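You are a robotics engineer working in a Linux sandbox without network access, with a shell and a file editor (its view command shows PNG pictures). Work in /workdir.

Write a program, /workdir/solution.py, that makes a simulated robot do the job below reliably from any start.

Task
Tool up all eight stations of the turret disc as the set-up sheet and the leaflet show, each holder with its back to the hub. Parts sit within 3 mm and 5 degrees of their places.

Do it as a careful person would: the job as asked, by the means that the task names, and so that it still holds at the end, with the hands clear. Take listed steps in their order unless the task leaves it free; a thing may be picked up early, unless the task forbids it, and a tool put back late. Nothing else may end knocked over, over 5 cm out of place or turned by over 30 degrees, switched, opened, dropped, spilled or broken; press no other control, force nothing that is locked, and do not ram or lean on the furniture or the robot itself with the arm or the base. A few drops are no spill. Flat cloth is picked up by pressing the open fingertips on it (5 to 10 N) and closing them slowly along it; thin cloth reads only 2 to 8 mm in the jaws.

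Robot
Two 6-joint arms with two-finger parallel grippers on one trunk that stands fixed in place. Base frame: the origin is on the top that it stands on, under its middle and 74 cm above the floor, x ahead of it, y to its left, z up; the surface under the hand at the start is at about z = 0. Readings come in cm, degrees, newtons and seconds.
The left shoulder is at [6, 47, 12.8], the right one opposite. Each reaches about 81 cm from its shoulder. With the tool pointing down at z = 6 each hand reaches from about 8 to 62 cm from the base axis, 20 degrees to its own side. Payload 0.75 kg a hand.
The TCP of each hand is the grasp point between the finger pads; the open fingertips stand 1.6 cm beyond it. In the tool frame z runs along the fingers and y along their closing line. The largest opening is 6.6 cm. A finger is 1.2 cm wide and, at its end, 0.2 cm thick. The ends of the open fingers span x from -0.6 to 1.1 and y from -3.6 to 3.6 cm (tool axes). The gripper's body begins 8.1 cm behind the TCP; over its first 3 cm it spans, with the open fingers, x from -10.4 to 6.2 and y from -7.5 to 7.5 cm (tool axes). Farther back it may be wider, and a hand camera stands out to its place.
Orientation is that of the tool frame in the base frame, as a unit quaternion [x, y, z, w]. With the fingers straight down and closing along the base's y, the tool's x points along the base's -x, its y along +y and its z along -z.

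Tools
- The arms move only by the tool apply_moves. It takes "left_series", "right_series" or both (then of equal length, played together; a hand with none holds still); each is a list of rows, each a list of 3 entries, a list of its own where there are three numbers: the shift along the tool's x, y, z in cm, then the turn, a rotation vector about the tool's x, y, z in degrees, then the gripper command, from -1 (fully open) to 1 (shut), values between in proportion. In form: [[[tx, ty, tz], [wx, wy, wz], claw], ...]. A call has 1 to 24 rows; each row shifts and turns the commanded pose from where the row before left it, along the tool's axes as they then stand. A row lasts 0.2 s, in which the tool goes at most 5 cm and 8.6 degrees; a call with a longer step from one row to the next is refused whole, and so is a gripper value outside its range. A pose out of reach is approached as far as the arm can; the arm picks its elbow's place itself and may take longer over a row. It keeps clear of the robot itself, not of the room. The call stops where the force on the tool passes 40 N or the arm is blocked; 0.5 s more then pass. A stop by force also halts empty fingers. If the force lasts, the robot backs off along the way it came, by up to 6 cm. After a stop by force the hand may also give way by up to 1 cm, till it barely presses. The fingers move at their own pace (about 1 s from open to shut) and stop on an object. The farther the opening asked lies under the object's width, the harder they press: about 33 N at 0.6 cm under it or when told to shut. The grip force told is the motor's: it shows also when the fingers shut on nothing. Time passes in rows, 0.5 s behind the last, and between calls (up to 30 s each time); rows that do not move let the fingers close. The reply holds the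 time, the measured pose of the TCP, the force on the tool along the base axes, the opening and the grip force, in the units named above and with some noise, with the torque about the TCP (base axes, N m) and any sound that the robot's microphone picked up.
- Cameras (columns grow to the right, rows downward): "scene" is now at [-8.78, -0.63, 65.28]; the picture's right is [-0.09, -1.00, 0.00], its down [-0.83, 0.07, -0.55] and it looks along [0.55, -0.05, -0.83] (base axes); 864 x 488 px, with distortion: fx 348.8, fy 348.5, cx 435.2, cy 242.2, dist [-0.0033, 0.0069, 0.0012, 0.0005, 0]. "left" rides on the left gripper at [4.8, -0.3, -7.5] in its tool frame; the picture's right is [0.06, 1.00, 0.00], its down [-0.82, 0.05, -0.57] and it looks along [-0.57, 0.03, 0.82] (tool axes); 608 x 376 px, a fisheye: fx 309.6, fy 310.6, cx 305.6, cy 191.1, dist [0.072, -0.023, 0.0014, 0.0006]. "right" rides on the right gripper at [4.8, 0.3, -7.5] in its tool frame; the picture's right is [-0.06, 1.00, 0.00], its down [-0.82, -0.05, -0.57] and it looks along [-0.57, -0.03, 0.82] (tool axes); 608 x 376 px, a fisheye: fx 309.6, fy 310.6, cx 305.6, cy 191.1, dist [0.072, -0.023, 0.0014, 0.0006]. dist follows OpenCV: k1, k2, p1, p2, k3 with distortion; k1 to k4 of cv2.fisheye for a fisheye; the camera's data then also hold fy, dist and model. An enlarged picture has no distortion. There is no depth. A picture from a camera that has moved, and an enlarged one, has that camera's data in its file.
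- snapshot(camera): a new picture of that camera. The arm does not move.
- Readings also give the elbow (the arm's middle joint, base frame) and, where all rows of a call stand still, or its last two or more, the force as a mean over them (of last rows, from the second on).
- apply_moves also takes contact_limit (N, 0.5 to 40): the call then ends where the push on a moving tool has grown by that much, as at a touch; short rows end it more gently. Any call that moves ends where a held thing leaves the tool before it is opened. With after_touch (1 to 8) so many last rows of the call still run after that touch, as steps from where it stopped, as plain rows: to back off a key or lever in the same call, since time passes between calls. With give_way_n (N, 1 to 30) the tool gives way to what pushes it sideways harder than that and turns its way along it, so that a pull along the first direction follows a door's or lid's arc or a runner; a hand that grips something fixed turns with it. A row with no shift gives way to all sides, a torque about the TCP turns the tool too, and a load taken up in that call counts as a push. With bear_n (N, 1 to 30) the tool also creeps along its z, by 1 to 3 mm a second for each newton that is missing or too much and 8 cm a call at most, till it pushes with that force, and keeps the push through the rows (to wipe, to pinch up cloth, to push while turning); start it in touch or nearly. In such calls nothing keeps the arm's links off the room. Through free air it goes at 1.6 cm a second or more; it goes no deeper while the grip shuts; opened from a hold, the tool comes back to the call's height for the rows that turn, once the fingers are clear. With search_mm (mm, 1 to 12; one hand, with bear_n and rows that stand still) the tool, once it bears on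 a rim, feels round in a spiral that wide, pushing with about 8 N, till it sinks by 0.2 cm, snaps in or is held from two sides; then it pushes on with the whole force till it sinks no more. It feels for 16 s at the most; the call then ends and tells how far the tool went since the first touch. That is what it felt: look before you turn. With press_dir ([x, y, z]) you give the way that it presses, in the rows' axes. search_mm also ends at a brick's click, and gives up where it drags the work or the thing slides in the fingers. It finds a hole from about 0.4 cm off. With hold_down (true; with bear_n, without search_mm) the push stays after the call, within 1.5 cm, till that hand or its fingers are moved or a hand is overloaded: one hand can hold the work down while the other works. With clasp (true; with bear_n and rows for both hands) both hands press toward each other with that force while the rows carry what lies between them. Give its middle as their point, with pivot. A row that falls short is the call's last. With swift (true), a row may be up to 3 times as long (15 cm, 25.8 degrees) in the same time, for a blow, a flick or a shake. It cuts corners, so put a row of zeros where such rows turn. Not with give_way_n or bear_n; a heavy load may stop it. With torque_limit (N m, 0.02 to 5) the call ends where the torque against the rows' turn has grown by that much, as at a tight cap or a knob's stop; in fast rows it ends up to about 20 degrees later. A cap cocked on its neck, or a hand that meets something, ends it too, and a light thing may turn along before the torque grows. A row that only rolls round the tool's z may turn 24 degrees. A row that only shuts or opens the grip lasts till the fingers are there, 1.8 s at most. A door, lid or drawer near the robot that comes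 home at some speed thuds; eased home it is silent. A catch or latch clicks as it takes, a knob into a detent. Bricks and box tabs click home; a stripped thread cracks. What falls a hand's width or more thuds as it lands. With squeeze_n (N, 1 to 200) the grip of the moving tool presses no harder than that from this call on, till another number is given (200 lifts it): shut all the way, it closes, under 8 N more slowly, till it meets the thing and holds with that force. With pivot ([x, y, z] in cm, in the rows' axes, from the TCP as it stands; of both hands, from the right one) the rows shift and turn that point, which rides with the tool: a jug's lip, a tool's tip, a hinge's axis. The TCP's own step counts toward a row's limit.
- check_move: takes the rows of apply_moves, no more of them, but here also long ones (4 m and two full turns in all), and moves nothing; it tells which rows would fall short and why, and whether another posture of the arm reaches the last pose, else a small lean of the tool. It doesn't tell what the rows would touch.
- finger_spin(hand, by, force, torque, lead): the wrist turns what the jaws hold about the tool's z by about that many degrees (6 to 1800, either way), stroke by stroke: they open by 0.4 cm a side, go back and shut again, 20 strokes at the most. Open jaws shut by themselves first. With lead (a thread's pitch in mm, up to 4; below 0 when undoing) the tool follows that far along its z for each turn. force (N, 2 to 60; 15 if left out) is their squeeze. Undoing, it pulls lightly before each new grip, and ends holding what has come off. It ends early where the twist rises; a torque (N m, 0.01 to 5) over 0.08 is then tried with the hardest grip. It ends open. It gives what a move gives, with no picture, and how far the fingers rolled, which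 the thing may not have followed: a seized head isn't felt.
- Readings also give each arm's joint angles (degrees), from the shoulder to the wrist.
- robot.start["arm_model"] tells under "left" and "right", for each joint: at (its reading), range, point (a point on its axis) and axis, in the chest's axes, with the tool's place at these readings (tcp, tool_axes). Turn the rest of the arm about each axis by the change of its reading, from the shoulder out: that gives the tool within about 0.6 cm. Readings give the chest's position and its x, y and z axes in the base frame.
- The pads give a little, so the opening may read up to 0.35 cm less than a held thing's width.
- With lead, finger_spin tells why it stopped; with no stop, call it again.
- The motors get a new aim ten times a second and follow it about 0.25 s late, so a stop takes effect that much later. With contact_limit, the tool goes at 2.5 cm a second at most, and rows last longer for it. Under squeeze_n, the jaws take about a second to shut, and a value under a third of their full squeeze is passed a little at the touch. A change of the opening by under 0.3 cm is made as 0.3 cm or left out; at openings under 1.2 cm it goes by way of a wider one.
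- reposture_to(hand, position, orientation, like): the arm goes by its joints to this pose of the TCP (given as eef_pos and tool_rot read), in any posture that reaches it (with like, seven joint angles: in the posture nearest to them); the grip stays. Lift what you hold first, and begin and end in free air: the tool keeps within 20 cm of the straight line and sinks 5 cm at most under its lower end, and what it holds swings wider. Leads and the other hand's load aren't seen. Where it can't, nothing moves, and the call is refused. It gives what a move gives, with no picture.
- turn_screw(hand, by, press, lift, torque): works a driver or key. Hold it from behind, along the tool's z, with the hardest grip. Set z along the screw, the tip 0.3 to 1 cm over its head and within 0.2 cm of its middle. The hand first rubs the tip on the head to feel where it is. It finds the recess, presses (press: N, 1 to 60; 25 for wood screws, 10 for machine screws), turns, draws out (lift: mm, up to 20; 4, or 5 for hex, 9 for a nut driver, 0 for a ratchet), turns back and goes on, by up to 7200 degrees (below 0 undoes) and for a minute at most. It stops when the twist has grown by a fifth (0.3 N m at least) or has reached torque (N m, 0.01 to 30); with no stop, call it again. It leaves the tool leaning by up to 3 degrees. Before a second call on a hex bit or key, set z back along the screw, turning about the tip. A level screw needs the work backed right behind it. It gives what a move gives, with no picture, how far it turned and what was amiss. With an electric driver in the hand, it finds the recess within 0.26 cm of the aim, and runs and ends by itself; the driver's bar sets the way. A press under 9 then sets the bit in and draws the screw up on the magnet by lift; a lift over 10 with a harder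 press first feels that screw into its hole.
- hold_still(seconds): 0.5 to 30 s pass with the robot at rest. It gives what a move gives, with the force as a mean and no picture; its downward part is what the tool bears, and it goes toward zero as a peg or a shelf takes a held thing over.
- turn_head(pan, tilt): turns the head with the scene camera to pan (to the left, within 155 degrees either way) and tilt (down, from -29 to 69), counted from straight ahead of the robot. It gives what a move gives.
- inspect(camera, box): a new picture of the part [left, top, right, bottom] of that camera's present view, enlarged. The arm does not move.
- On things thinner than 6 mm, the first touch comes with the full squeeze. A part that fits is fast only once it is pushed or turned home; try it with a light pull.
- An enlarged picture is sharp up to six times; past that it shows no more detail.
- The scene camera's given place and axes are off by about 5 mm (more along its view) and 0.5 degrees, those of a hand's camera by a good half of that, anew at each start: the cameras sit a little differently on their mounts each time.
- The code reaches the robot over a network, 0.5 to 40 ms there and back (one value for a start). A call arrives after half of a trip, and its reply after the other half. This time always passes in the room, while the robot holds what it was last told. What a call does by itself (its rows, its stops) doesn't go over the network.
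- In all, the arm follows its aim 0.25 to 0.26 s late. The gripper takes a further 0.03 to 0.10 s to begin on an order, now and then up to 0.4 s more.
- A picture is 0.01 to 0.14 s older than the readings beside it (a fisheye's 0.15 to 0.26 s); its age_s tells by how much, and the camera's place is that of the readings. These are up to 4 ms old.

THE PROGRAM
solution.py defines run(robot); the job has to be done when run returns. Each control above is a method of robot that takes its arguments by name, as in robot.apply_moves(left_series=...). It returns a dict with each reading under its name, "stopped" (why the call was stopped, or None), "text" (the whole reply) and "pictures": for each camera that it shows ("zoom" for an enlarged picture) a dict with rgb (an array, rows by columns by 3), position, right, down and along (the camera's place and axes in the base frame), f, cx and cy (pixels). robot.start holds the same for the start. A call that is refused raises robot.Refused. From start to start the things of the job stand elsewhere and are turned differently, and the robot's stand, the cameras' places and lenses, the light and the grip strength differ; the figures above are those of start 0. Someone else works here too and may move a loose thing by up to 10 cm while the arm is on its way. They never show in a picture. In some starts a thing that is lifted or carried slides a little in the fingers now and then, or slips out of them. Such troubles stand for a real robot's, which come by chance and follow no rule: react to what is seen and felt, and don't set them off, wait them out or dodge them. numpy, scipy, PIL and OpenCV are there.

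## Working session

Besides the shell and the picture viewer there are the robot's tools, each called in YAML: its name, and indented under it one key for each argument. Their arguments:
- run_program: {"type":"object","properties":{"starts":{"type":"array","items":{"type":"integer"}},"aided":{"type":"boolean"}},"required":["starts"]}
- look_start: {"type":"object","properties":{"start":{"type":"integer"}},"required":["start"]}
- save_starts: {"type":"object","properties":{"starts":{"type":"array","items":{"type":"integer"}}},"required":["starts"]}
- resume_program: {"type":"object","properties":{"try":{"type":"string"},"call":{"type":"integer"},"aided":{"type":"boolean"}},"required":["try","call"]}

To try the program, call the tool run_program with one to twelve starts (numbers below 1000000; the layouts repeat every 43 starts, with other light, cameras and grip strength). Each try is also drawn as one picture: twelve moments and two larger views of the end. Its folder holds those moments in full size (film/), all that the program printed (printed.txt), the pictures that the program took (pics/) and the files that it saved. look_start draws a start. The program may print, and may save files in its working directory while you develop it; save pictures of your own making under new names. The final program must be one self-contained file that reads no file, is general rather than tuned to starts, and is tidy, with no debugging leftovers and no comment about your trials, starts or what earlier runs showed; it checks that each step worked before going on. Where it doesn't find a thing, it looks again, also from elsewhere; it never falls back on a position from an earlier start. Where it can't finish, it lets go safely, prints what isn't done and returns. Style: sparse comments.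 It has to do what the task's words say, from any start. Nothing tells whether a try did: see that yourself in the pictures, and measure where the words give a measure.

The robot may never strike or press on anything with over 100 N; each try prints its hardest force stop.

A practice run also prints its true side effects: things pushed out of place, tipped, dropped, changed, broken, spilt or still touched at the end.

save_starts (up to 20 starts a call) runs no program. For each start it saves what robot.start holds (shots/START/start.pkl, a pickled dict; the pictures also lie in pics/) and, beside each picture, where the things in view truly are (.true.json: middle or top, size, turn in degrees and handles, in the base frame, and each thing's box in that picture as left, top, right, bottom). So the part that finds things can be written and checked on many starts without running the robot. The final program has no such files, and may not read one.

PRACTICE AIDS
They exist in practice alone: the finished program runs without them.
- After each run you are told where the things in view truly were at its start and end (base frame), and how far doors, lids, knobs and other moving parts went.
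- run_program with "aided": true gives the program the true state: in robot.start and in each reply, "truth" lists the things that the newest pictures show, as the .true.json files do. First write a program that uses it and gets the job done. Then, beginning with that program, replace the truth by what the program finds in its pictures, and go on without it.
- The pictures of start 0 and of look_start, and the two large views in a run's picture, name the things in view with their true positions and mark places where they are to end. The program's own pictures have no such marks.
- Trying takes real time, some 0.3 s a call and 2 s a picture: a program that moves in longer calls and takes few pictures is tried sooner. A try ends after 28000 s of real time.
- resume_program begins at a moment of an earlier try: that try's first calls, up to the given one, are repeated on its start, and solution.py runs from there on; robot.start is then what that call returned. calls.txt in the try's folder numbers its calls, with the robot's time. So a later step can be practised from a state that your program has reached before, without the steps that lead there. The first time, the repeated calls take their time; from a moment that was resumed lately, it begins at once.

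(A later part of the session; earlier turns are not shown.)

```bash
cd /workdir; wc -l src/*.py; cat src/h_job.py src/z_run.py
```

```text
   228 src/a_geometry.py
   265 src/b_models.py
   303 src/c_arm.py
   190 src/d_vision.py
   394 src/e_cell.py
   131 src/f_finder.py
   296 src/g_planner.py
   401 src/h_job.py
     5 src/z_run.py
  2213 total


# ---------------------------------------------------------------- handling the parts

HOLE_SEARCH = [(0, 0), (0, 0), (0.17, 0), (-0.17, 0), (0, 0.17), (0, -0.17), (0.33, 0), (-0.33, 0)]
GOOD_SCORE = 0.55


def slips(part, T, degrees):
    """Poses that a held part may have taken: turned about the closing line, and about its shank if held by that."""
    tool = T @ part.arm.grip
    spins = np.arange(-24, 25, 8) if part.kind.is_by_shank(part.arm.width) else [0]
    return [guess for spun in T @ pose(rz(rad(spins)))
            for guess in turned(spun, tool[:3, 3], tool[:3, 1], range(-degrees, degrees + 1, 4))]


def misfit(T, place):
    """How far a part at T is from that place, in cm and in degrees."""
    off = untwist(inv(place) @ T)
    return norm(off[:3]), deg(norm(off[3:]))


class Hands:
    """Picks parts up, passes them on and puts them into holes, each time by a close look."""

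    def __init__(self, cell):
        self.cell = cell

    def go(self, arm, T):
        q = arm.solve(T)
        if np.isnan(q[0]) or not self.cell.travel(arm, q):
            arm.failed.append(q)
            raise Trouble(f"the {arm.name} arm finds no way")

    def see_loose(self, view, part, T):
        """The pose of a part that should lie at about T; None if the view doesn't show it."""
        kind, centre = part.kind, move(T, part.shape.mid)
        for span, degrees in ((1.2, 8), (3, 32)):
            guesses = [guess for alike in kind.lookalikes
                       for guess in turned(T @ alike, centre, Z, range(-degrees, degrees + 1, 8))]
            fit = refit(view, kind.shape, T, guesses, grid(span, span, 0.15), [0.4, 0.4, 0.25, 0.04, 0.04, 0.1],
                        self.cell.scene([part]))
            if fit.score > GOOD_SCORE or kind.is_drill and fit.score > kind.least_score:
                break
        worth = Finder(self.cell, [view], [part]).rated(kind, fit.T).worth
        dbg("  see loose", round(fit.score, 2), fit.count, round(worth, 1), dbg.delta(T, fit.T), dbg.true_near(centre))
        dbg.draw("loose", view, (kind.shape, fit.T))
        return fit.T if fit.score > kind.least_score and worth > 2 else None

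    def see_offered(self, view, part, T):
        """The pose of a part that the other hand holds at about T; None if the view doesn't show it."""
        offsets = grid(1.5, 1.5, 0.15) @ view.T[:3, :3].T
        fit = refit(view, part.shape, T, slips(part, T, 8), offsets, [0.4] * 3 + [0.08] * 3, [])
        dbg("  see offered", round(fit.score, 2), fit.count, dbg.delta(T, fit.T), dbg.true_near(move(T, part.shape.mid)))
        dbg.draw("offered", view, (part.shape, fit.T))
        return fit.T if fit.score > part.kind.least_score else None

    def see_held(self, part):
        """Measures how the part sits in the fingers, where it can slide and turn. False if that stays in doubt."""
        arm, kind, tool = part.arm, part.kind, part.arm.tool()
        T = part.T = tool @ inv(arm.grip)
        if arm.gap < 0.6:
            arm.load = part.arm = None
            part.lose()
            raise Trouble(f"the {kind.name} has slipped out of the {arm.name} hand")
        view = self.cell.look(arm, part.centre, part.shape.radius + 1.5)
        offsets = np.vstack([grid(1.2, 1.2, 0.15) + y * Z for y in (-0.2, 0, 0.2)]) @ tool[:3, [0, 2, 1]].T
        arm.in_doubt = True
        overturned = [T @ alike for alike in kind.lookalikes if alike[2, 2] < 0]
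        tilt, rounds = 0.12, [slips(part, T, 32), slips(part, T, 128) + overturned]
        if kind.is_drill:  # its tilt hardly shows from its own hand, so it counts as unchanged
            tilt, rounds = 0.015, [[T]]
        spread = [0.3, 0.1, 0.3, 0.04, tilt, 0.04]
        for guesses in rounds:
            fit = refit(view, kind.shape, T, guesses, offsets, spread, self.cell.scene(), tool)
            dbg("  see held", round(fit.score, 2), fit.count, dbg.delta(inv(tool) @ T, inv(tool) @ fit.T), round(deg(np.arccos(fit.T[2, 2])), 1), dbg.true_near(move(fit.T, part.shape.mid)))
            if_still, if_moved = (0.35, 0.3 + 1.5 / (fit.count + 1) ** 0.5) if kind.is_drill else (0.42, 0.53)
            if fit.score > (if_still if apart(kind.shape, fit.T, T) < 0.7 else if_moved):
                part.T, arm.in_doubt = fit.T, False
                if fit.score > GOOD_SCORE:
                    break
        dbg.draw("held", view, (part.shape, fit.T))
        arm.grip = inv(part.T) @ tool
        return not arm.in_doubt

    def see_place(self, view, goal, place, part):
        """The place as this view shows it, which takes out what is left of the arm's errors there."""
        things, frame = [t for t in self.cell.scene() if isinstance(t, Part)] + [part], shift(place[:3, 3])
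        fixture = min((self.cell.fixed[name] for name in FIXTURES), key=lambda t: norm((t.T - place)[:2, 3]))
        fit = refit(view, fixture.shape, fixture.T, [fixture.T], grid(0.6, 0.6, 0.15), [0.25] * 3 + [0.012] * 3,
                    things, frame)
        seen = fit.T @ inv(fixture.T) if fit.score > 0.25 else pose()
        dbg("  see place", round(fit.score, 2), fit.count, dbg.delta(place, seen @ place))
        dbg.draw("place", view, (fixture.shape, fit.T), (part.shape, part.T))
        for host in self.cell.stacks.get(goal.station, []):
            if host is not part:
                fit = Fit([view], host.shape, seen @ host.T, [0.1, 0.1, 0.08, 0.008, 0.008, 0.04],
                          [t for t in things if t is not host], frame, (9, 6, 4, 3))
                dbg("  see host", round(fit.score, 2), fit.count, dbg.delta(seen @ place, fit.T @ inv(host.T) @ place))
                dbg.draw("host", view, (host.shape, fit.T), (part.shape, part.T))
                if fit.score > 0.25:
                    seen = shift(move(fit.T @ inv(host.T), place[:3, 3]) - move(seen, place[:3, 3])) @ seen
        return seen @ place

    def take(self, part, hold):
        """Closes the hold's hand on the part. False where it lies so differently that the plan is void."""
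        arm, giver = hold.arm, part.arm
        grip = hold.grip @ hold.skew
        planned = hold.T @ grip
        self.go(arm, planned @ part.kind.backed(grip))
        arm.jaws(hold.opening)
        view = self.cell.look(arm, move(hold.T, part.shape.mid), part.shape.radius + 1.5)
        T = (self.see_offered if giver else self.see_loose)(view, part, hold.T)
        if not giver:
            if T is None:
                part.lose()
                raise Trouble(f"the {part.kind.name} is not where it was")
            part.T = T
            if np.greater(misfit(T @ grip, planned), (1, 9)).any():
                return False
        arm.failed.append(arm.solve(planned))
        if T is None or np.greater(misfit(T @ grip, planned), (1.8, 10)).any():
            return False
        tool = T @ grip
        q = arm.solve(tool)
        if np.isnan(q[0]) or not arm.allowed([q]):
            return False
        arm.glide(tool, -tool[:3, 2], (*np.arange(part.kind.stroke(grip) - 0.9, 3.2, -1.6), 2.6, 1.4, 0.5, 0))
        d = untwist(inv(tool) @ arm.tool())
        arm.jaws(0)
        dbg("  grip", round(hold.width, 2), arm.gap, d[:3], deg(d[3:]), dbg.delta(tool, arm.tool()), arm.force)
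        if not -0.55 < arm.gap - hold.width < 0.45:
            self.let_go(arm, hold.opening, part.kind.stroke(grip))
            raise Trouble(f"the {arm.name} hand missed the {part.kind.name}")
        arm.load, arm.grip, arm.width = part, hold.grip @ twist(d * [1, 0, 1, 0, 1, 0]), arm.gap
        part.arm, part.losses = arm, 0
        arm.failed.pop()
        return True

    def let_go(self, arm, opening, stroke=None):
        stroke, arm.load = stroke or arm.load.kind.stroke(arm.grip), None
        arm.relax()
        arm.jaws(opening)
        T = arm.tool()
        for back in (1.5, stroke):
            arm.line(T @ shift(-back * Z), speed=1.5, free=back == stroke)
        arm.sync()

    def pick(self, part, hold, way_out):
        arm = hold.arm
        self.cell.park(self.cell.other(arm))
        if self.take(part, hold):
            start = arm.tool()
            if part.T[2, 2] > 0.9 and way_out[2] > 0.99 * LIFT:
                arm.slide(shift(part.kind.depth * Z) @ start, Z, part.T[:3, 3])
            arm.line(shift(way_out) @ start, free=False)
            self.see_held(part)

    def pass_on(self, part, meeting):
        giver, taker = part.arm, meeting.hold.arm
        self.cell.park(taker)
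        self.go(giver, giver.tool(meeting.q))
        giver.line(giver.tool(meeting.q))
        giver.relax()
        as_planned = self.see_held(part) and np.less(misfit(part.T, meeting.hold.T), (1, 10)).all()
        if as_planned and self.take(part, meeting.hold._replace(T=part.T)):
            taker.relax()
            self.let_go(giver, giver.width + NARROW)
            self.cell.park(giver)
            self.see_held(part)

    def put(self, part, goal):
        """Puts the part into the best of the goal's places, unless it has shifted too far in the fingers.

        False if it does not go in.
        """
        arm, depth, sunk = part.arm, part.kind.depth, 0
        self.cell.park(self.cell.other(arm))
        place = goal.best_for(arm)[1]
        # From the shoulder's side: stretched out and loaded, that joint can sink but hardly rise.
        away = Z + 0.35 * unit((arm.shoulder - place[:3, 3]) * [1, 1, 0])
        self.go(arm, shift(depth * Z + HOVER * away) @ place @ arm.grip)
        for aside in HOLE_SEARCH:
            if not self.see_held(part) or goal.as_held(arm, place[None])[0] == np.inf:
                return True
            view = self.cell.look(arm, place[:3, 3] + 2 * Z, 9)
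            seen = self.see_place(view, goal, place, part)
            across = unit(view.T[:3, 0] * [1, 1, 0])
            seen = shift(aside[0] * np.cross(Z, across) + aside[1] * across) @ seen
            seated, tip = seen @ arm.grip, move(inv(arm.grip), -depth * Z)
            for steps in ((1, 0.65, 0.3, 0), (0.6, 0.3, 0), (0.6, 0.3, 0)):
                if norm(arm.glide(shift((depth + 0.2) * Z) @ seated, away, steps, tip)[:2]) < 0.09:
                    break
            left = arm.slide(shift(-0.2 * Z) @ seated, -Z, seen[:3, 3]) - 0.2
            dbg("  push", aside, round(left, 2))
            sunk += left < 0.5
            if left < 0.5 and (self.is_in_hole(part, goal, place) if self.see_held(part) else sunk > 1):
                break
            arm.slide(shift((depth + 0.3) * Z) @ seated, Z, seen[:3, 3])
            arm.line(shift(depth * Z + HOVER * away) @ seated, free=False)
        else:
            arm.failed.append(arm.solve(place @ arm.grip))
            return False
        part.arm, part.T = None, place
        self.let_go(arm, arm.width + NARROW)
        self.check_seat(arm, part, goal, place)
        return True

    def is_in_hole(self, part, goal, place):
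        """Whether the held part went down its hole with the hand, and did not just give way in the fingers."""
        view = self.cell.look(part.arm, place[:3, 3] + 2 * Z, 9)
        off, tilt = misfit(part.T, self.see_place(view, goal, place, part))
        dbg("  in hole", round(off, 2), round(tilt, 1))
        return off < 0.7 and tilt < 9

    def check_seat(self, arm, part, goal, place):
        """Makes sure that the part, let go, sits at its place; only then it counts as seated."""
        for attempt in range(3):
            view = self.cell.look_closely(arm, part) if attempt else self.cell.look(arm, place[:3, 3] + 2 * Z, 9)
            seen = self.see_place(view, goal, place, part)
            fit = refit(view, part.shape, seen, [seen], np.outer(np.arange(0, 3, 0.1), Z),
                        [0.06, 0.06, 0.3, 0.015, 0.015, 0.1], self.cell.scene([part]), seen)
            dbg("  seat", round(fit.score, 2), fit.count, dbg.delta(seen, fit.T), dbg.true_near(part.centre))
            dbg.draw("seat", view, (part.shape, fit.T))
            if fit.score > part.kind.least_score and np.less(misfit(fit.T, seen), (0.27, 4.5)).all():
                part.T = place
                if goal.station:
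                    part.station = goal.station
                    self.cell.stacks[goal.station].append(part)
                return
        part.T = place @ inv(seen) @ fit.T
        if fit.score < part.kind.least_score:
            part.lose()
        raise Trouble(f"the {part.kind.name} does not sit in its place")

    def lay_down(self, part, spot, over):
        """Lowers the part from over the spot until it bears on the table, and lets it go; it has to be found anew."""
        arm = part.arm
        for _ in range(20):
            left = (arm.tool() - spot)[2, 3]
            arm.line(shift(max(left - 1, 0) * Z) @ spot, free=False)
            if (arm.tool() - spot)[2, 3] > left - 0.4:
                break
        part.arm, part.T = None, arm.tool() @ inv(arm.grip)
        part.lose()
        self.let_go(arm, arm.width + WIDE, max(APPROACH, (over - arm.tool())[2, 3]))


# ---------------------------------------------------------------- the job

class Job:
    def __init__(self, robot):
        self.cell = Cell(robot)
        self.planner, self.hands = Planner(self.cell), Hands(self.cell)
        self.trouble = None

    def find(self, views, centre, spans):
        lost = [part for part in self.cell.parts if part.T is None]
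        for match in Finder(self.cell, views).parts([part.kind for part in lost], centre, spans):
            part = min((p for p in lost if p.kind is match.kind and p.T is None),
                       key=lambda p: norm(p.last_seen - match.T[:3, 3]))
            part.T = match.T
            dbg("found", match.kind.name, round(match.worth), dbg.describe(match.kind, match.T))
        dbg.dump("setup" if len(lost) == 13 else f"find{dbg.pics}", self.cell, views)

    def search(self, centre, spans):
        """Takes new views of that part of the table and looks for the lost parts in them."""
        cell, views = self.cell, []
        spots = cell.table_spots()
        spots = spots[(np.abs(spots - centre)[:, :2] <= spans).all(1)]
        cell.unknown = [Thing(block(-spans[0], spans[0], -spans[1], spans[1], 0, 8), shift(centre * [1, 1, 0]))]
        try:
            for arm in cell.arms:
                own = spots[:, 1] * arm.side >= 0
                if own.sum() > len(spots) / 4:
                    cell.park(cell.other(arm))
                    arm.jaws(1.0)
                    cell.survey(arm, spots[own] if own.mean() < 0.75 else spots, views)
        finally:
            cell.unknown = []
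        if views:
            self.find(views, centre, spans)

    def find_lost(self, kind):
        """Looks for lost parts where they were last seen; then all over the table, if one of that kind is missing."""
        for part in self.cell.parts:
            if part.T is None and part.last_seen.any():
                self.search(part.last_seen, (14, 14))
                part.last_seen = np.zeros(3)
        if any(part.T is None and part.kind is kind for part in self.cell.parts):
            self.search(*self.cell.table_area())

    def lacking(self, kind, numbers):
        return [number for number in numbers if not any(part.kind is kind for part in self.cell.stacks[number])]

    def next_step(self):
        """The kind of part that is due, and the stations that still lack one."""
        steps = [(kind, self.lacking(kind, numbers)) for kind, numbers in STEPS]
        return next((step for step in steps if step[1]), None)

    def set_aside(self, part, unless_seen=False):
        """Lays the held part on the bare table, unless a look there settles how it sits in the fingers."""
        spot, over = self.planner.bare_spot(part.arm)
        self.hands.go(part.arm, over)
        if not (unless_seen and self.hands.see_held(part)):
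            self.hands.lay_down(part, spot, over)
            raise Trouble(f"the {part.kind.name} had to be laid down")

    def bring(self, part, goal):
        """Plans anew after each pick and each pass, until the part is in one of the goal's places."""
        for turn_number in range(10):
            if part.arm and part.arm.in_doubt:
                self.set_aside(part, unless_seen=True)
            holds = self.planner.picks(part)
            plan = self.planner.plan(part, holds, goal)
            dbg("PLAN", part.kind.name, goal.station, dbg.describe(part.kind, part.T), dbg.plan(plan))
            if not holds:
                part.lose()
                raise Trouble(f"no hand can take the {part.kind.name} where it lies")
            if not part.arm:
                self.hands.pick(part, plan.first or holds[0], self.planner.way_out(part))
            elif plan.first is None or turn_number == 9:
                self.set_aside(part)
            elif plan.meeting:
                self.hands.pass_on(part, plan.meeting)
            elif not self.hands.put(part, plan.goal):
                self.set_aside(part)
            elif plan.goal is goal and not part.arm:
                return
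        raise Trouble(f"the {part.kind.name} did not get to its place")

    def deliver(self, kind, numbers):
        parts = [part for part in self.cell.parts if part.kind is kind and not part.station and part.T is not None]
        if not parts:
            raise Trouble(f"no {kind.name} was found")
        part, number = self.planner.choose(parts, {number: self.cell.seat(number) for number in numbers})
        self.bring(part, Goal(self.cell, part, self.cell.seat(number), number))

    def stow_hemmed_in(self):
        """Puts parts that lie too near the disc into the racks while the hands can still get at them."""
        for part in self.cell.parts:
            if part.T is not None and not part.station and not part.stowed and self.planner.hemmed_in(part):
                part.stowed = True
                self.bring(part, self.planner.parking(part))

    def recover(self):
        """Takes stock after a trouble, and gets the hands into free air."""
        for arm in sorted(self.cell.arms, key=lambda arm: bool(arm.load and arm.load.arm is arm)):
            with contextlib.suppress(*SETBACKS):
                arm.relax()
                if arm.load and arm.load.arm is not arm:
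                    self.hands.let_go(arm, arm.width + NARROW)
                elif arm.load:
                    arm.jaws(0)
                    arm.width = arm.gap
                    self.hands.see_held(arm.load)
            with contextlib.suppress(*SETBACKS):
                self.cell.back_off(arm)

    def attempt(self, action, times):
        """Repeats the action after a trouble, so many times at the most."""
        for _ in range(times):
            try:
                action()
                return True
            except SETBACKS as trouble:
                dbg("TROUBLE", trouble, "" if isinstance(trouble, Trouble) else __import__("traceback").format_exc())
                self.trouble = trouble
                self.recover()
        return False

    def set_up(self):
        self.find(self.cell.set_up(), *self.cell.table_area())

    def step(self):
        kind, numbers = self.next_step()
        for part in self.cell.parts:
            if part.arm and part.kind is not kind:
                self.bring(part, self.planner.parking(part))
        if not any(part.arm for part in self.cell.parts):
            self.find_lost(kind)
            self.stow_hemmed_in()
        self.deliver(kind, numbers)

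    def clear_hands(self):
        for arm in self.cell.arms:
            if arm.load:
                self.set_aside(arm.load)
        for arm in self.cell.arms:
            self.cell.park(arm)

    def run(self):
        going = self.attempt(self.set_up, 3)
        while going and self.next_step():
            going = self.attempt(self.step, 8)
        outcome = "All eight stations are tooled up." if going else f"Stopped because {self.trouble}."
        self.attempt(self.clear_hands, 3)
        for kind, numbers in STEPS:
            for number in self.lacking(kind, numbers):
                print(f"Not done: the {kind.name} of station {number}.")
        print(outcome)


def run(robot):
    cv2.setNumThreads(1)
    Job(robot).run()
```

```bash
cd /workdir; cat > solution.py <<'E'
def run(robot):
    print(robot.start["stopped"] if "stopped" in robot.start else None)
    print(robot.start["text"][:1500])
    robot.snapshot(camera="left"); robot.snapshot(camera="right"); robot.snapshot(camera="scene")
E
cat src/c_arm.py
```

```text
# ---------------------------------------------------------------- the arms

UPPER_ARM, FOREARM, HAND = np.array([5.955, 0, 30.0]), 30.0, 19.97
MAX_GAP = 6.6
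TABLE_GIVE = 0.2  # the fingertips may come this much nearer to the table than to other things
TOOL_IN_WRIST = ry(np.pi / 2)


def chain(q):
    """The elbow, the wrist, the forearm's axes and the tool's pose, from the shoulder."""
    upper = rz(q[..., 0]) @ ry(q[..., 1])
    elbow = upper @ UPPER_ARM
    fore = upper @ ry(q[..., 2] - np.pi / 2)
    wrist = elbow + FOREARM * fore[..., 0]
    R = fore @ rx(q[..., 3]) @ ry(q[..., 4]) @ rx(q[..., 5]) @ TOOL_IN_WRIST
    return elbow, wrist, fore, pose(R, wrist + HAND * R[..., 2])


def joints_for(T, longest=np.inf):
    """The inverse of chain, with the elbow up and the wrist bent; NaN where out of reach."""
    w = T[..., :3, 3] - HAND * T[..., :3, 2]
    waist, r, z = np.arctan2(w[..., 1], w[..., 0]), np.hypot(w[..., 0], w[..., 1]), w[..., 2]
    upper, d = norm(UPPER_ARM), np.minimum(np.hypot(r, z), longest)
    with np.errstate(invalid="ignore"):
        rise = np.arctan2(z, r) + np.arccos((upper ** 2 + d ** 2 - FOREARM ** 2) / (2 * upper * d))
    shoulder = np.arctan2(UPPER_ARM[2], UPPER_ARM[0]) - rise
    pitch = -np.arctan2(z - upper * np.sin(rise), r - upper * np.cos(rise))
    M = (rz(waist) @ ry(pitch)).swapaxes(-1, -2) @ T[..., :3, :3] @ TOOL_IN_WRIST.T
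    return np.stack([waist, shoulder, pitch - shoulder + np.pi / 2, np.arctan2(M[..., 1, 0], -M[..., 2, 0]),
                     np.arccos(M[..., 0, 0].clip(-1, 1)), np.arctan2(M[..., 0, 1], M[..., 0, 2])], -1)


def gravity(q, at_elbow=9.4, at_wrist=3.9, at_hand=8.8, reach=9):
    """The torque on each joint, in N m, of these weights in N: by default, roughly the arm's own."""
    elbow, wrist, fore, T = chain(q)
    upper = (at_elbow + at_wrist + at_hand) * elbow
    hand = at_hand * reach * T[..., :3, 2]
    lower = (at_wrist + at_hand) * (wrist - elbow) + hand
    moments = np.stack([0 * hand, upper + lower, lower, hand, hand, 0 * hand], -2)
    axes = np.stack([fore[..., 1]] * 3 + [fore[..., 0]] + [(fore @ rx(q[..., 3]))[..., 1]] * 2, -2)
    return (moments[..., 0] * axes[..., 1] - moments[..., 1] * axes[..., 0]) / 100


def camera_pose(picture):
    R = np.column_stack([picture["right"], picture["down"], picture["along"]])
    return pose(Rotation.from_matrix(R).as_matrix(), picture["position"])


def segment_distance(P, a, b):
    d, P = (b - a)[:, None], P - a[:, None]
    t = ((P * d).sum(-1) / (d * d).sum(-1)).clip(0, 1)
    return norm(P - t[..., None] * d, axis=-1).min(1)


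class Lag:
    """Learns how far each joint stays behind its command: by sag, by friction against its last way, by a burden."""

    def __init__(self):
        self.weights = rad([[0, 0, 0.17, 0, 0], [0, -0.15, 0.33, 0.055, -0.24], [0, -0.12, 0.33, 0.03, -0.22],
                            [0, -0.35, 0.17, 0, -1.05], [0, -0.2, 0.2, 0, -0.8], [0, 0, 0.14, 0, 0]])
        self.cov = np.tile(np.diag(rad([0.3, 0.08, 0.1, 0.03, 0.04]) ** 2), (6, 1, 1))
        self.rest, self.rest_at = np.zeros(6), np.zeros(6)

    @staticmethod
    def terms(q, way, burden):
        own = gravity(q)
        return np.stack([np.ones_like(own), own, way, way * np.abs(own), gravity(q, 0, 0, burden, HAND)], -1)

    def local(self, q):
        """What the model left unexplained at the last stop; it holds only nearby."""
        return self.rest * np.exp(-np.abs(q - self.rest_at).sum(-1, keepdims=True) / 0.4)

    def __call__(self, q, way, burden):
        return (self.terms(q, way, burden) * self.weights).sum(-1) + self.local(q)

    def learn(self, q, way, burden, lag, travel):
        expected = self(q, way, burden)
        self.cov[:, 0, 0] += rad(0.02) ** 2 + rad(0.1) ** 2 * min(travel, 1)
        for j, terms in enumerate(self.terms(q, way, burden)):
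            miss = lag[j] - terms @ self.weights[j]
            spread = self.cov[j] @ terms
            total = terms @ spread + rad(0.12) ** 2 + miss ** 2 / 9
            self.weights[j] += spread * miss / total
            self.cov[j] -= np.outer(spread, spread) / total
        modelled = self(q, way, burden) - self.local(q)
        self.rest, self.rest_at = (0.2 * expected + 0.8 * lag - modelled).clip(-rad(0.5), rad(0.5)), q


class Arm:
    # The error model: joint offsets, joint flex under load, the base's shift, the camera's shift and turn.
    ERROR_SPREAD = np.r_[rad([5] * 6), rad([0.01, 0.3, 0.5, 1, 1, 0.01]), [0.7] * 3, [0.35] * 3, rad([0.4] * 3)]

    def __init__(self, robot, name):
        self.robot, self.name, self.side = robot, name, 1 if name == "left" else -1
        self.shoulder = robot.start["chest position"] + np.array(robot.start["arm_model"][name]["point"][1])
        self.limits = rad([[-76.7, 62] if self.side > 0 else [-62, 76.7], [-80, 66], [24, 163],
                           [-165, 165], [14, 118], [-168, 168]])
        self.error, self.lag, self.way = np.zeros(21), Lag(), np.zeros(6)
        self.load, self.grip, self.width, self.in_doubt = None, None, None, False
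        self.claw, self.failed = -1.0, []
        self.read(robot.start)
        self.aim = self.nominal(self.q)
        self.lens = {key: value for key, value in robot.start["pictures"][name].items() if key != "rgb"}
        self.size = np.array(robot.start["pictures"][name]["rgb"].shape[1::-1])
        self.mount = inv(self.aim) @ camera_pose(self.lens)

    def read(self, reply):
        R = Rotation.from_quat(reply[self.name + "_tool_rot"]).as_matrix()
        self.q = joints_for(pose(R, reply[self.name + "_eef_pos"] - self.shoulder), norm(UPPER_ARM) + FOREARM - 1e-6)
        self.gap, self.angles = reply[self.name + "_finger_gap"], list(reply[self.name + "_joint angles"])
        dbg.force(self, reply)

    def nominal(self, q):
        return shift(self.shoulder) @ chain(q)[3]

    def tool(self, q=None, error=None):
        """Where the tool truly is at these joint readings."""
        q, e = self.q if q is None else q, self.error if error is None else error
        return shift(e[12:15]) @ self.nominal(q + e[:6] + e[6:12] * gravity(q))

    def camera(self, q=None, error=None):
        return self.tool(q, error) @ twist((self.error if error is None else error)[15:]) @ self.mount

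    def solve(self, T, slack=0.0):
        """The joint readings that truly put the tool at T; NaN where it can't get there."""
        q = joints_for(shift(-self.shoulder - self.error[12:15]) @ T) - self.error[:6]
        q = q - self.error[6:12] * gravity(q)
        q = (q + np.pi) % (2 * np.pi) - np.pi
        within = q.clip(*self.limits.T)
        return np.where((np.abs(q - within) <= slack).all(-1, keepdims=True), within, np.nan)

    def bodies(self, q=None, gap=None):
        """The gripper and the two links, as things."""
        q = self.q if q is None else q
        elbow, _, fore, _ = chain(q)
        upper = np.column_stack([unit(elbow), fore[:, 1], np.cross(unit(elbow), fore[:, 1])])
        return [Thing(gripper_shape(self.gap if gap is None else gap), self.tool(q)),
                Thing(LINK, pose(upper, self.shoulder)), Thing(LINK, pose(fore, self.shoulder + elbow))]

    def clearance(self, q, things, gap, load=None):
        """The room left at each posture: to the things, the table and the arm itself. load: (shape, its grip)."""
        T, hand = self.tool(q), gripper_shape(gap)
        elbow, wrist, _, nominal = chain(q)
        room = np.full(len(q), FAR)
        for shape, poses in [(hand, T)] + ([(load[0], T @ inv(load[1]))] if load else []):
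            room = np.minimum(room, (poses[:, 2, :3] @ shape.skin.T).min(1) + poses[:, 2, 3] + TABLE_GIVE)
            for thing in things:
                room = np.minimum(room, clearance(shape, poses, thing.shape, thing.T))
        t = np.linspace(0, 1, 7)[:, None]
        links = self.shoulder + np.concatenate([(elbow[:, None] * t)[:, 4:], (elbow + 0)[:, None] * (1 - t)
                                                + wrist[:, None] * t], 1)
        for thing in things:
            if move(thing.T, thing.shape.mid)[2] + thing.shape.radius > 12:
                room = np.minimum(room, thing.distance(links, FAR + 4).min(1) - 4)
        P = move(nominal, hand.skin[hand.skin[:, 2] > -15.5][::2])
        own = np.min([np.maximum(np.hypot(P[..., 0], P[..., 1]) - 10.7, P[..., 2] + 5.3).min(1),
                      segment_distance(P, 0 * elbow, elbow) - 6,
                      segment_distance(P, elbow, wrist + 0.15 * (elbow - wrist)) - 3], 0)
        return np.where(own > 0, room, np.minimum(room, own))

    def rows(self, aims):
        steps = untwist(inv(np.concatenate([self.aim[None], aims[:-1]])) @ aims)
        return [[d[:3].tolist(), deg(d[3:]).tolist(), self.claw] for d in steps]

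    def allowed(self, path):
        """Asks the robot whether it can follow this path."""
        path = self.paced([self.q, *path], 3.5)
        path = path[np.linspace(0, len(path) - 1, min(24, len(path))).astype(int)]
        try:
            reply = self.robot.check_move(**{self.name + "_series": self.rows(self.nominal(path))})
        except self.robot.Refused:
            return True
        dbg.when("fall short" in reply["text"], "   check_move:", reply["text"][:150])
        return "fall short" not in reply["text"]

    def paced(self, path, speed):
        """One posture a row along the path, at up to that many cm a row, easing in and out."""
        path = np.array(path)
        dense = np.vstack([path[:1]] + [np.linspace(a, b, int(np.abs(b - a).max() / 0.03) + 2)[1:]
                                        for a, b in zip(path, path[1:])])
        T = self.nominal(dense)
        d = untwist(inv(T[:-1]) @ T[1:])
        done = np.r_[0, np.cumsum(np.maximum(norm(d[:, :3], axis=1) / speed, norm(d[:, 3:], axis=1) / rad(7)) + 1e-9)]
        count = int(done[-1] + min(done[-1], 2.3)) + 1
        ease = np.minimum(np.minimum(np.arange(count), np.arange(count)[::-1]) * 0.35 + 0.25, 1)
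        at = np.cumsum(ease) / ease.sum() * done[-1]
        return np.stack([np.interp(at, done, joint) for joint in dense.T], 1)

    def send(self, aims):
        for first in range(0, len(aims), 24):
            batch = aims[first:first + 24]
            try:
                reply = self.robot.apply_moves(**{self.name + "_series": self.rows(batch)})
            except self.robot.Refused as refusal:
                raise Trouble(f"a move of the {self.name} arm was refused: {refusal}") from refusal
            self.read(reply)
            self.aim = batch[-1]
            short = [key for key in reply if "out of reach" in key]
            if reply["stopped"] or short:
                dbg("   STOP", self.name, deg(self.q).round(1), reply["text"][:900])
                self.aim, self.way = self.nominal(self.q), np.zeros(6)
                raise Trouble(f"the {self.name} arm stopped: {reply['stopped'] or reply[short[0]]}")

    def follow(self, path, speed=3.5, free=True, lift=0.0):
        """Goes through these postures, commanding beyond each by the lag that is to be expected.

        free: nothing is touched on the way. lift: the tool is to pull up with so many newtons besides.
        """
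        start, path = self.q, self.paced([self.q, *path], speed)
        ways, turned = [], start
        for q in path:
            moved = np.abs(q - turned) > rad([0.04, 0.04, 0.04, 0.1, 0.1, 0.15])
            self.way, turned = np.where(moved, np.sign(q - turned), self.way), np.where(moved, q, turned)
            ways.append(self.way)
        burden = lift + (self.load.kind.weight if self.load else 0)
        commands = path + self.lag(path, np.array(ways), burden)
        aims = [self.aim]
        for T in self.nominal(commands):
            d = untwist(inv(aims[-1]) @ T)
            parts = int(max(norm(d[:3]) / 4.9, norm(d[3:]) / rad(8.5))) + 1
            aims += [aims[-1] @ twist(d * k / parts) for k in range(1, parts + 1)]
        self.send(np.array(aims[1:] + aims[-1:]))
        dbg.data("follow", self.name, start, path[-1], commands[-1], self.way, self.q, self.force, free, burden, dbg.n)
        if free:
            self.lag.learn(self.q, self.way, burden, commands[-1] - self.q, np.abs(self.q - start).sum())

    def line(self, *poses, speed=1.0, free=True, lift=0.0):
        """Moves the tool straight from each of the poses to the next."""
        dense = []
        for A, B in zip((self.tool(), *poses), poses):
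            d = untwist(inv(A) @ B)
            dense += list(A @ twist(np.linspace(0, 1, int(norm(d[:3])) + 2)[1:, None] * d))
        q = self.solve(np.array(dense), slack=rad(0.8))
        if np.isnan(q[-1, 0]) or np.abs(q[-1] - self.q).max() > 1.5:
            dbg("   no line", self.name, deg(self.q).round(1), deg(joints_for(shift(-self.shoulder) @ B)).round(1), d)
            raise Trouble(f"the {self.name} arm can't go on in a straight line")
        self.follow(q[~np.isnan(q[:, 0])], speed, free, lift)

    def glide(self, T, away, steps, point=np.zeros(3)):
        """Nears T in short steps, each of which corrects the last. Returns by how much the point misses its place."""
        for step in steps:
            self.line(shift(step * away) @ T)
            miss = move(self.tool(), point) - move(T, point) - step * away
            dbg("   glide", step, miss, deg(untwist(self.tool() @ inv(T))[3:]))
            if step < steps[0] and norm(miss) > (1.0 if self.load else 0.5):
                raise Trouble(f"something is in the way of the {self.name} hand")
        return miss

    def slide(self, T, way, mouth):
        """Slides the load up or down its hole to T; where it sticks, with a push and a wobble. Returns the way left."""
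        tip = move(inv(self.grip), -self.load.kind.depth * Z)
        push, left = 0, (T - self.tool())[:3, 3] @ way
        for _ in range(16):
            inside = mouth[2] - move(self.tool(), tip)[2] > 0.4
            if left < 0.1 or push > (16 if inside and left > 0.4 else 8):
                break
            poses = [shift(-max(left - (0.3 if push else 0.7), 0) * way) @ T]
            if push and inside and left > 0.4:
                weak = unit(T[:3, 1] * [1, 1, 0])
                poses = (turned(poses[0], mouth, weak, (1 + push / 4, -1 - push / 4))
                         + turned(poses[0], mouth, np.cross(weak, Z), (push / 8, -push / 8)) + poses)
            self.line(*poses, speed=0.35 if push else 1.0, free=False, lift=push * way[2])
            left, before = (T - self.tool())[:3, 3] @ way, left
            dbg("   slide", push, len(poses), (self.tool() - T)[:3, 3], deg(untwist(self.tool() @ inv(T))[3:]), self.force[:3])
            push = push + 4 if before - left < 0.2 else push if before - left < 0.5 else max(push - 4, 0)
        return left

    def relax(self):
        self.way = np.zeros(6)
        self.follow([self.q], free=False)

    def jaws(self, gap):
        self.claw = float(np.clip(1 - 2 * gap / MAX_GAP, -1, 1))
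        self.send(self.aim[None])

    def sync(self):
        """Commands the present pose outright, so that the rows count from a known pose. A straight elbow is bent."""
        self.way, bend = np.zeros(6), max(rad(27) - self.q[2], 0)
        T = self.nominal(self.q + self.lag(self.q, self.way, 0) + bend * np.array([0, -0.5, 1, 0, -0.5, 0]))
        like = (self.angles + deg(bend) * np.array([0, -0.5, 0, 1, 0, -0.5, 0])).tolist()
        try:
            self.read(self.robot.reposture_to(hand=self.name, position=T[:3, 3].tolist(), like=like,
                                              orientation=Rotation.from_matrix(T[:3, :3]).as_quat().tolist()))
        except self.robot.Refused:
            dbg("   sync refused")
            return
        self.aim = T

    def look(self, target, radius):
        """An enlarged picture of the ball of that radius round the target."""
        p = move(inv(self.camera()), target)
        angle, k = np.arctan2(np.hypot(*p[:2]), p[2]), self.lens["dist"]
        bent = angle * (1 + sum(k[i] * angle ** (2 * i + 2) for i in range(4)))
        centre = self.lens["f"] * bent * unit(p[:2]) + [self.lens["cx"], self.lens["cy"]]
        centre = centre.clip(20, self.size - 20)
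        half = np.minimum(self.lens["f"] * np.arctan(radius / norm(p)), np.minimum(centre, self.size - centre))
        box = np.r_[centre - half, centre + half].astype(int).tolist()
        try:
            return View(self.robot.inspect(camera=self.name, box=box)["pictures"]["zoom"], self, norm(p))
        except self.robot.Refused as refusal:
            raise Trouble(f"a picture of the {self.name} camera was refused: {refusal}") from refusal
```

resume_program:
  try: "runs/037_start209"
  call: 506

```text
start 209: the program ran to its end; ended at 661 s after 3 calls; force stops 1, the hardest at 40 N; side effects: tu turn1 is still touched; tu turn2 is still touched; picture: runs/039_start209/film.png
truly, at the start (base frame, cm): black turning holder middle [28.0, 23.0, 3.6], turned -90.0 degrees; black turning holder middle [35.0, 23.0, 3.6], turned -90.0 degrees; black turning holder middle [42.0, 23.0, 3.6], turned -90.0 degrees; silver boring holder middle [28.0, 34.1, 3.9], turned -90.0 degrees; silver boring holder middle [35.0, 34.1, 3.9], turned -90.0 degrees; silver boring holder middle [50.0, 23.4, 3.3], turned -61.0 degrees; red station stopper middle [10.8, -2.4, 2.4], turned -161.0 degrees; red station stopper middle [46.8, -14.3, 2.4], turned -75.0 degrees; brass sleeve middle [19.9, -23.1, 1.9], turned -8.0 degrees; brass sleeve middle [32.8, -14.5, 1.9], turned -22.0 degrees; gold spot drill middle [30.5, -34.0, 4.3], turned -90.0 degrees; long reamer middle [37.5, -34.0, 6.2], turned -90.0 degrees; thick black drill middle [37.5, -40.0, 5.7], turned -90.0 degrees; set-up sheet middle [64.8, -27.0, 13.3], turned -89.0 degrees; leaflet middle [66.9, 27.2, 13.3], turned -91.0 degrees
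truly, at the end (base frame, cm): black turning holder middle [45.1, 8.0, 7.0], turned 45.0 degrees; black turning holder middle [25.6, 0.0, 7.0], turned 180.0 degrees; black turning holder middle [45.0, -8.1, 7.1], turned -45.0 degrees; silver boring holder middle [46.8, 0.0, 7.3], turned -1.0 degrees; silver boring holder middle [30.0, -6.9, 7.3], turned -135.0 degrees; silver boring holder middle [30.1, 6.9, 7.3], turned 135.0 degrees; red station stopper middle [10.8, -2.4, 2.4], turned -161.0 degrees; red station stopper middle [46.8, -14.3, 2.4], turned -75.0 degrees; brass sleeve middle [19.9, -23.1, 1.9], turned -8.0 degrees; brass sleeve middle [32.8, -14.5, 1.9], turned -22.0 degrees; gold spot drill middle [30.5, -34.0, 4.3], turned -90.0 degrees; long reamer middle [37.5, -34.0, 6.2], turned -90.0 degrees; set-up sheet middle [64.8, -27.0, 13.3], turned -89.0 degrees; leaflet middle [66.9, 27.2, 13.3], turned -91.0 degrees
stopped in row 4 (right hand): the force on the tool passed its limit at 40 N (the readings are from after the stop); the commanded pose is now the measured one
time_s: 661.2
left_eef_pos: [31.97, 51.61, 35.99]
left_tool_rot: [-0.083, 0.943, 0.027, 0.32]
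left_wrist_force: [0.5, 1.7, 2.2]
left_moment: [-0.06, 0.18, -0.03]
left_finger_gap: 4.47
left_grasp_force: 0.1
left_joint angles: [-10.2, -37.3, 0.0, 104.6, 0.2, 75.3, -0.2]
left_elbow: [-7.2, 44.58, 40.29]
right_eef_pos: [45.87, -1.16, 9.4]
right_tool_rot: [0.926, -0.026, 0.377, 0.002]
right_wrist_force: [0.8, 2.1, -1.3]
right_moment: [-0.17, -0.39, -0.23]
right_finger_gap: 4.43
right_grasp_force: 0.2
right_joint angles: [60.7, 40.9, 0.0, 64.4, -45.7, 60.1, -97.6]
right_elbow: [17.8, -25.89, 31.62]
right joints allow a turn about the tool's z of: [270.0, -70.0]
chest position: [0.02, 0.01, 12.8]
chest axes: [[1.0, -0.0001, 0.0], [0.0001, 1.0, 0.0], [0.0, 0.0, 1.0]]
stops so far: 1, the hardest at 40 N
stopped in row 4 (right hand): the force on the tool passed its limit at 40 N (the readings are from after the stop); the commanded pose is now the measured one
```

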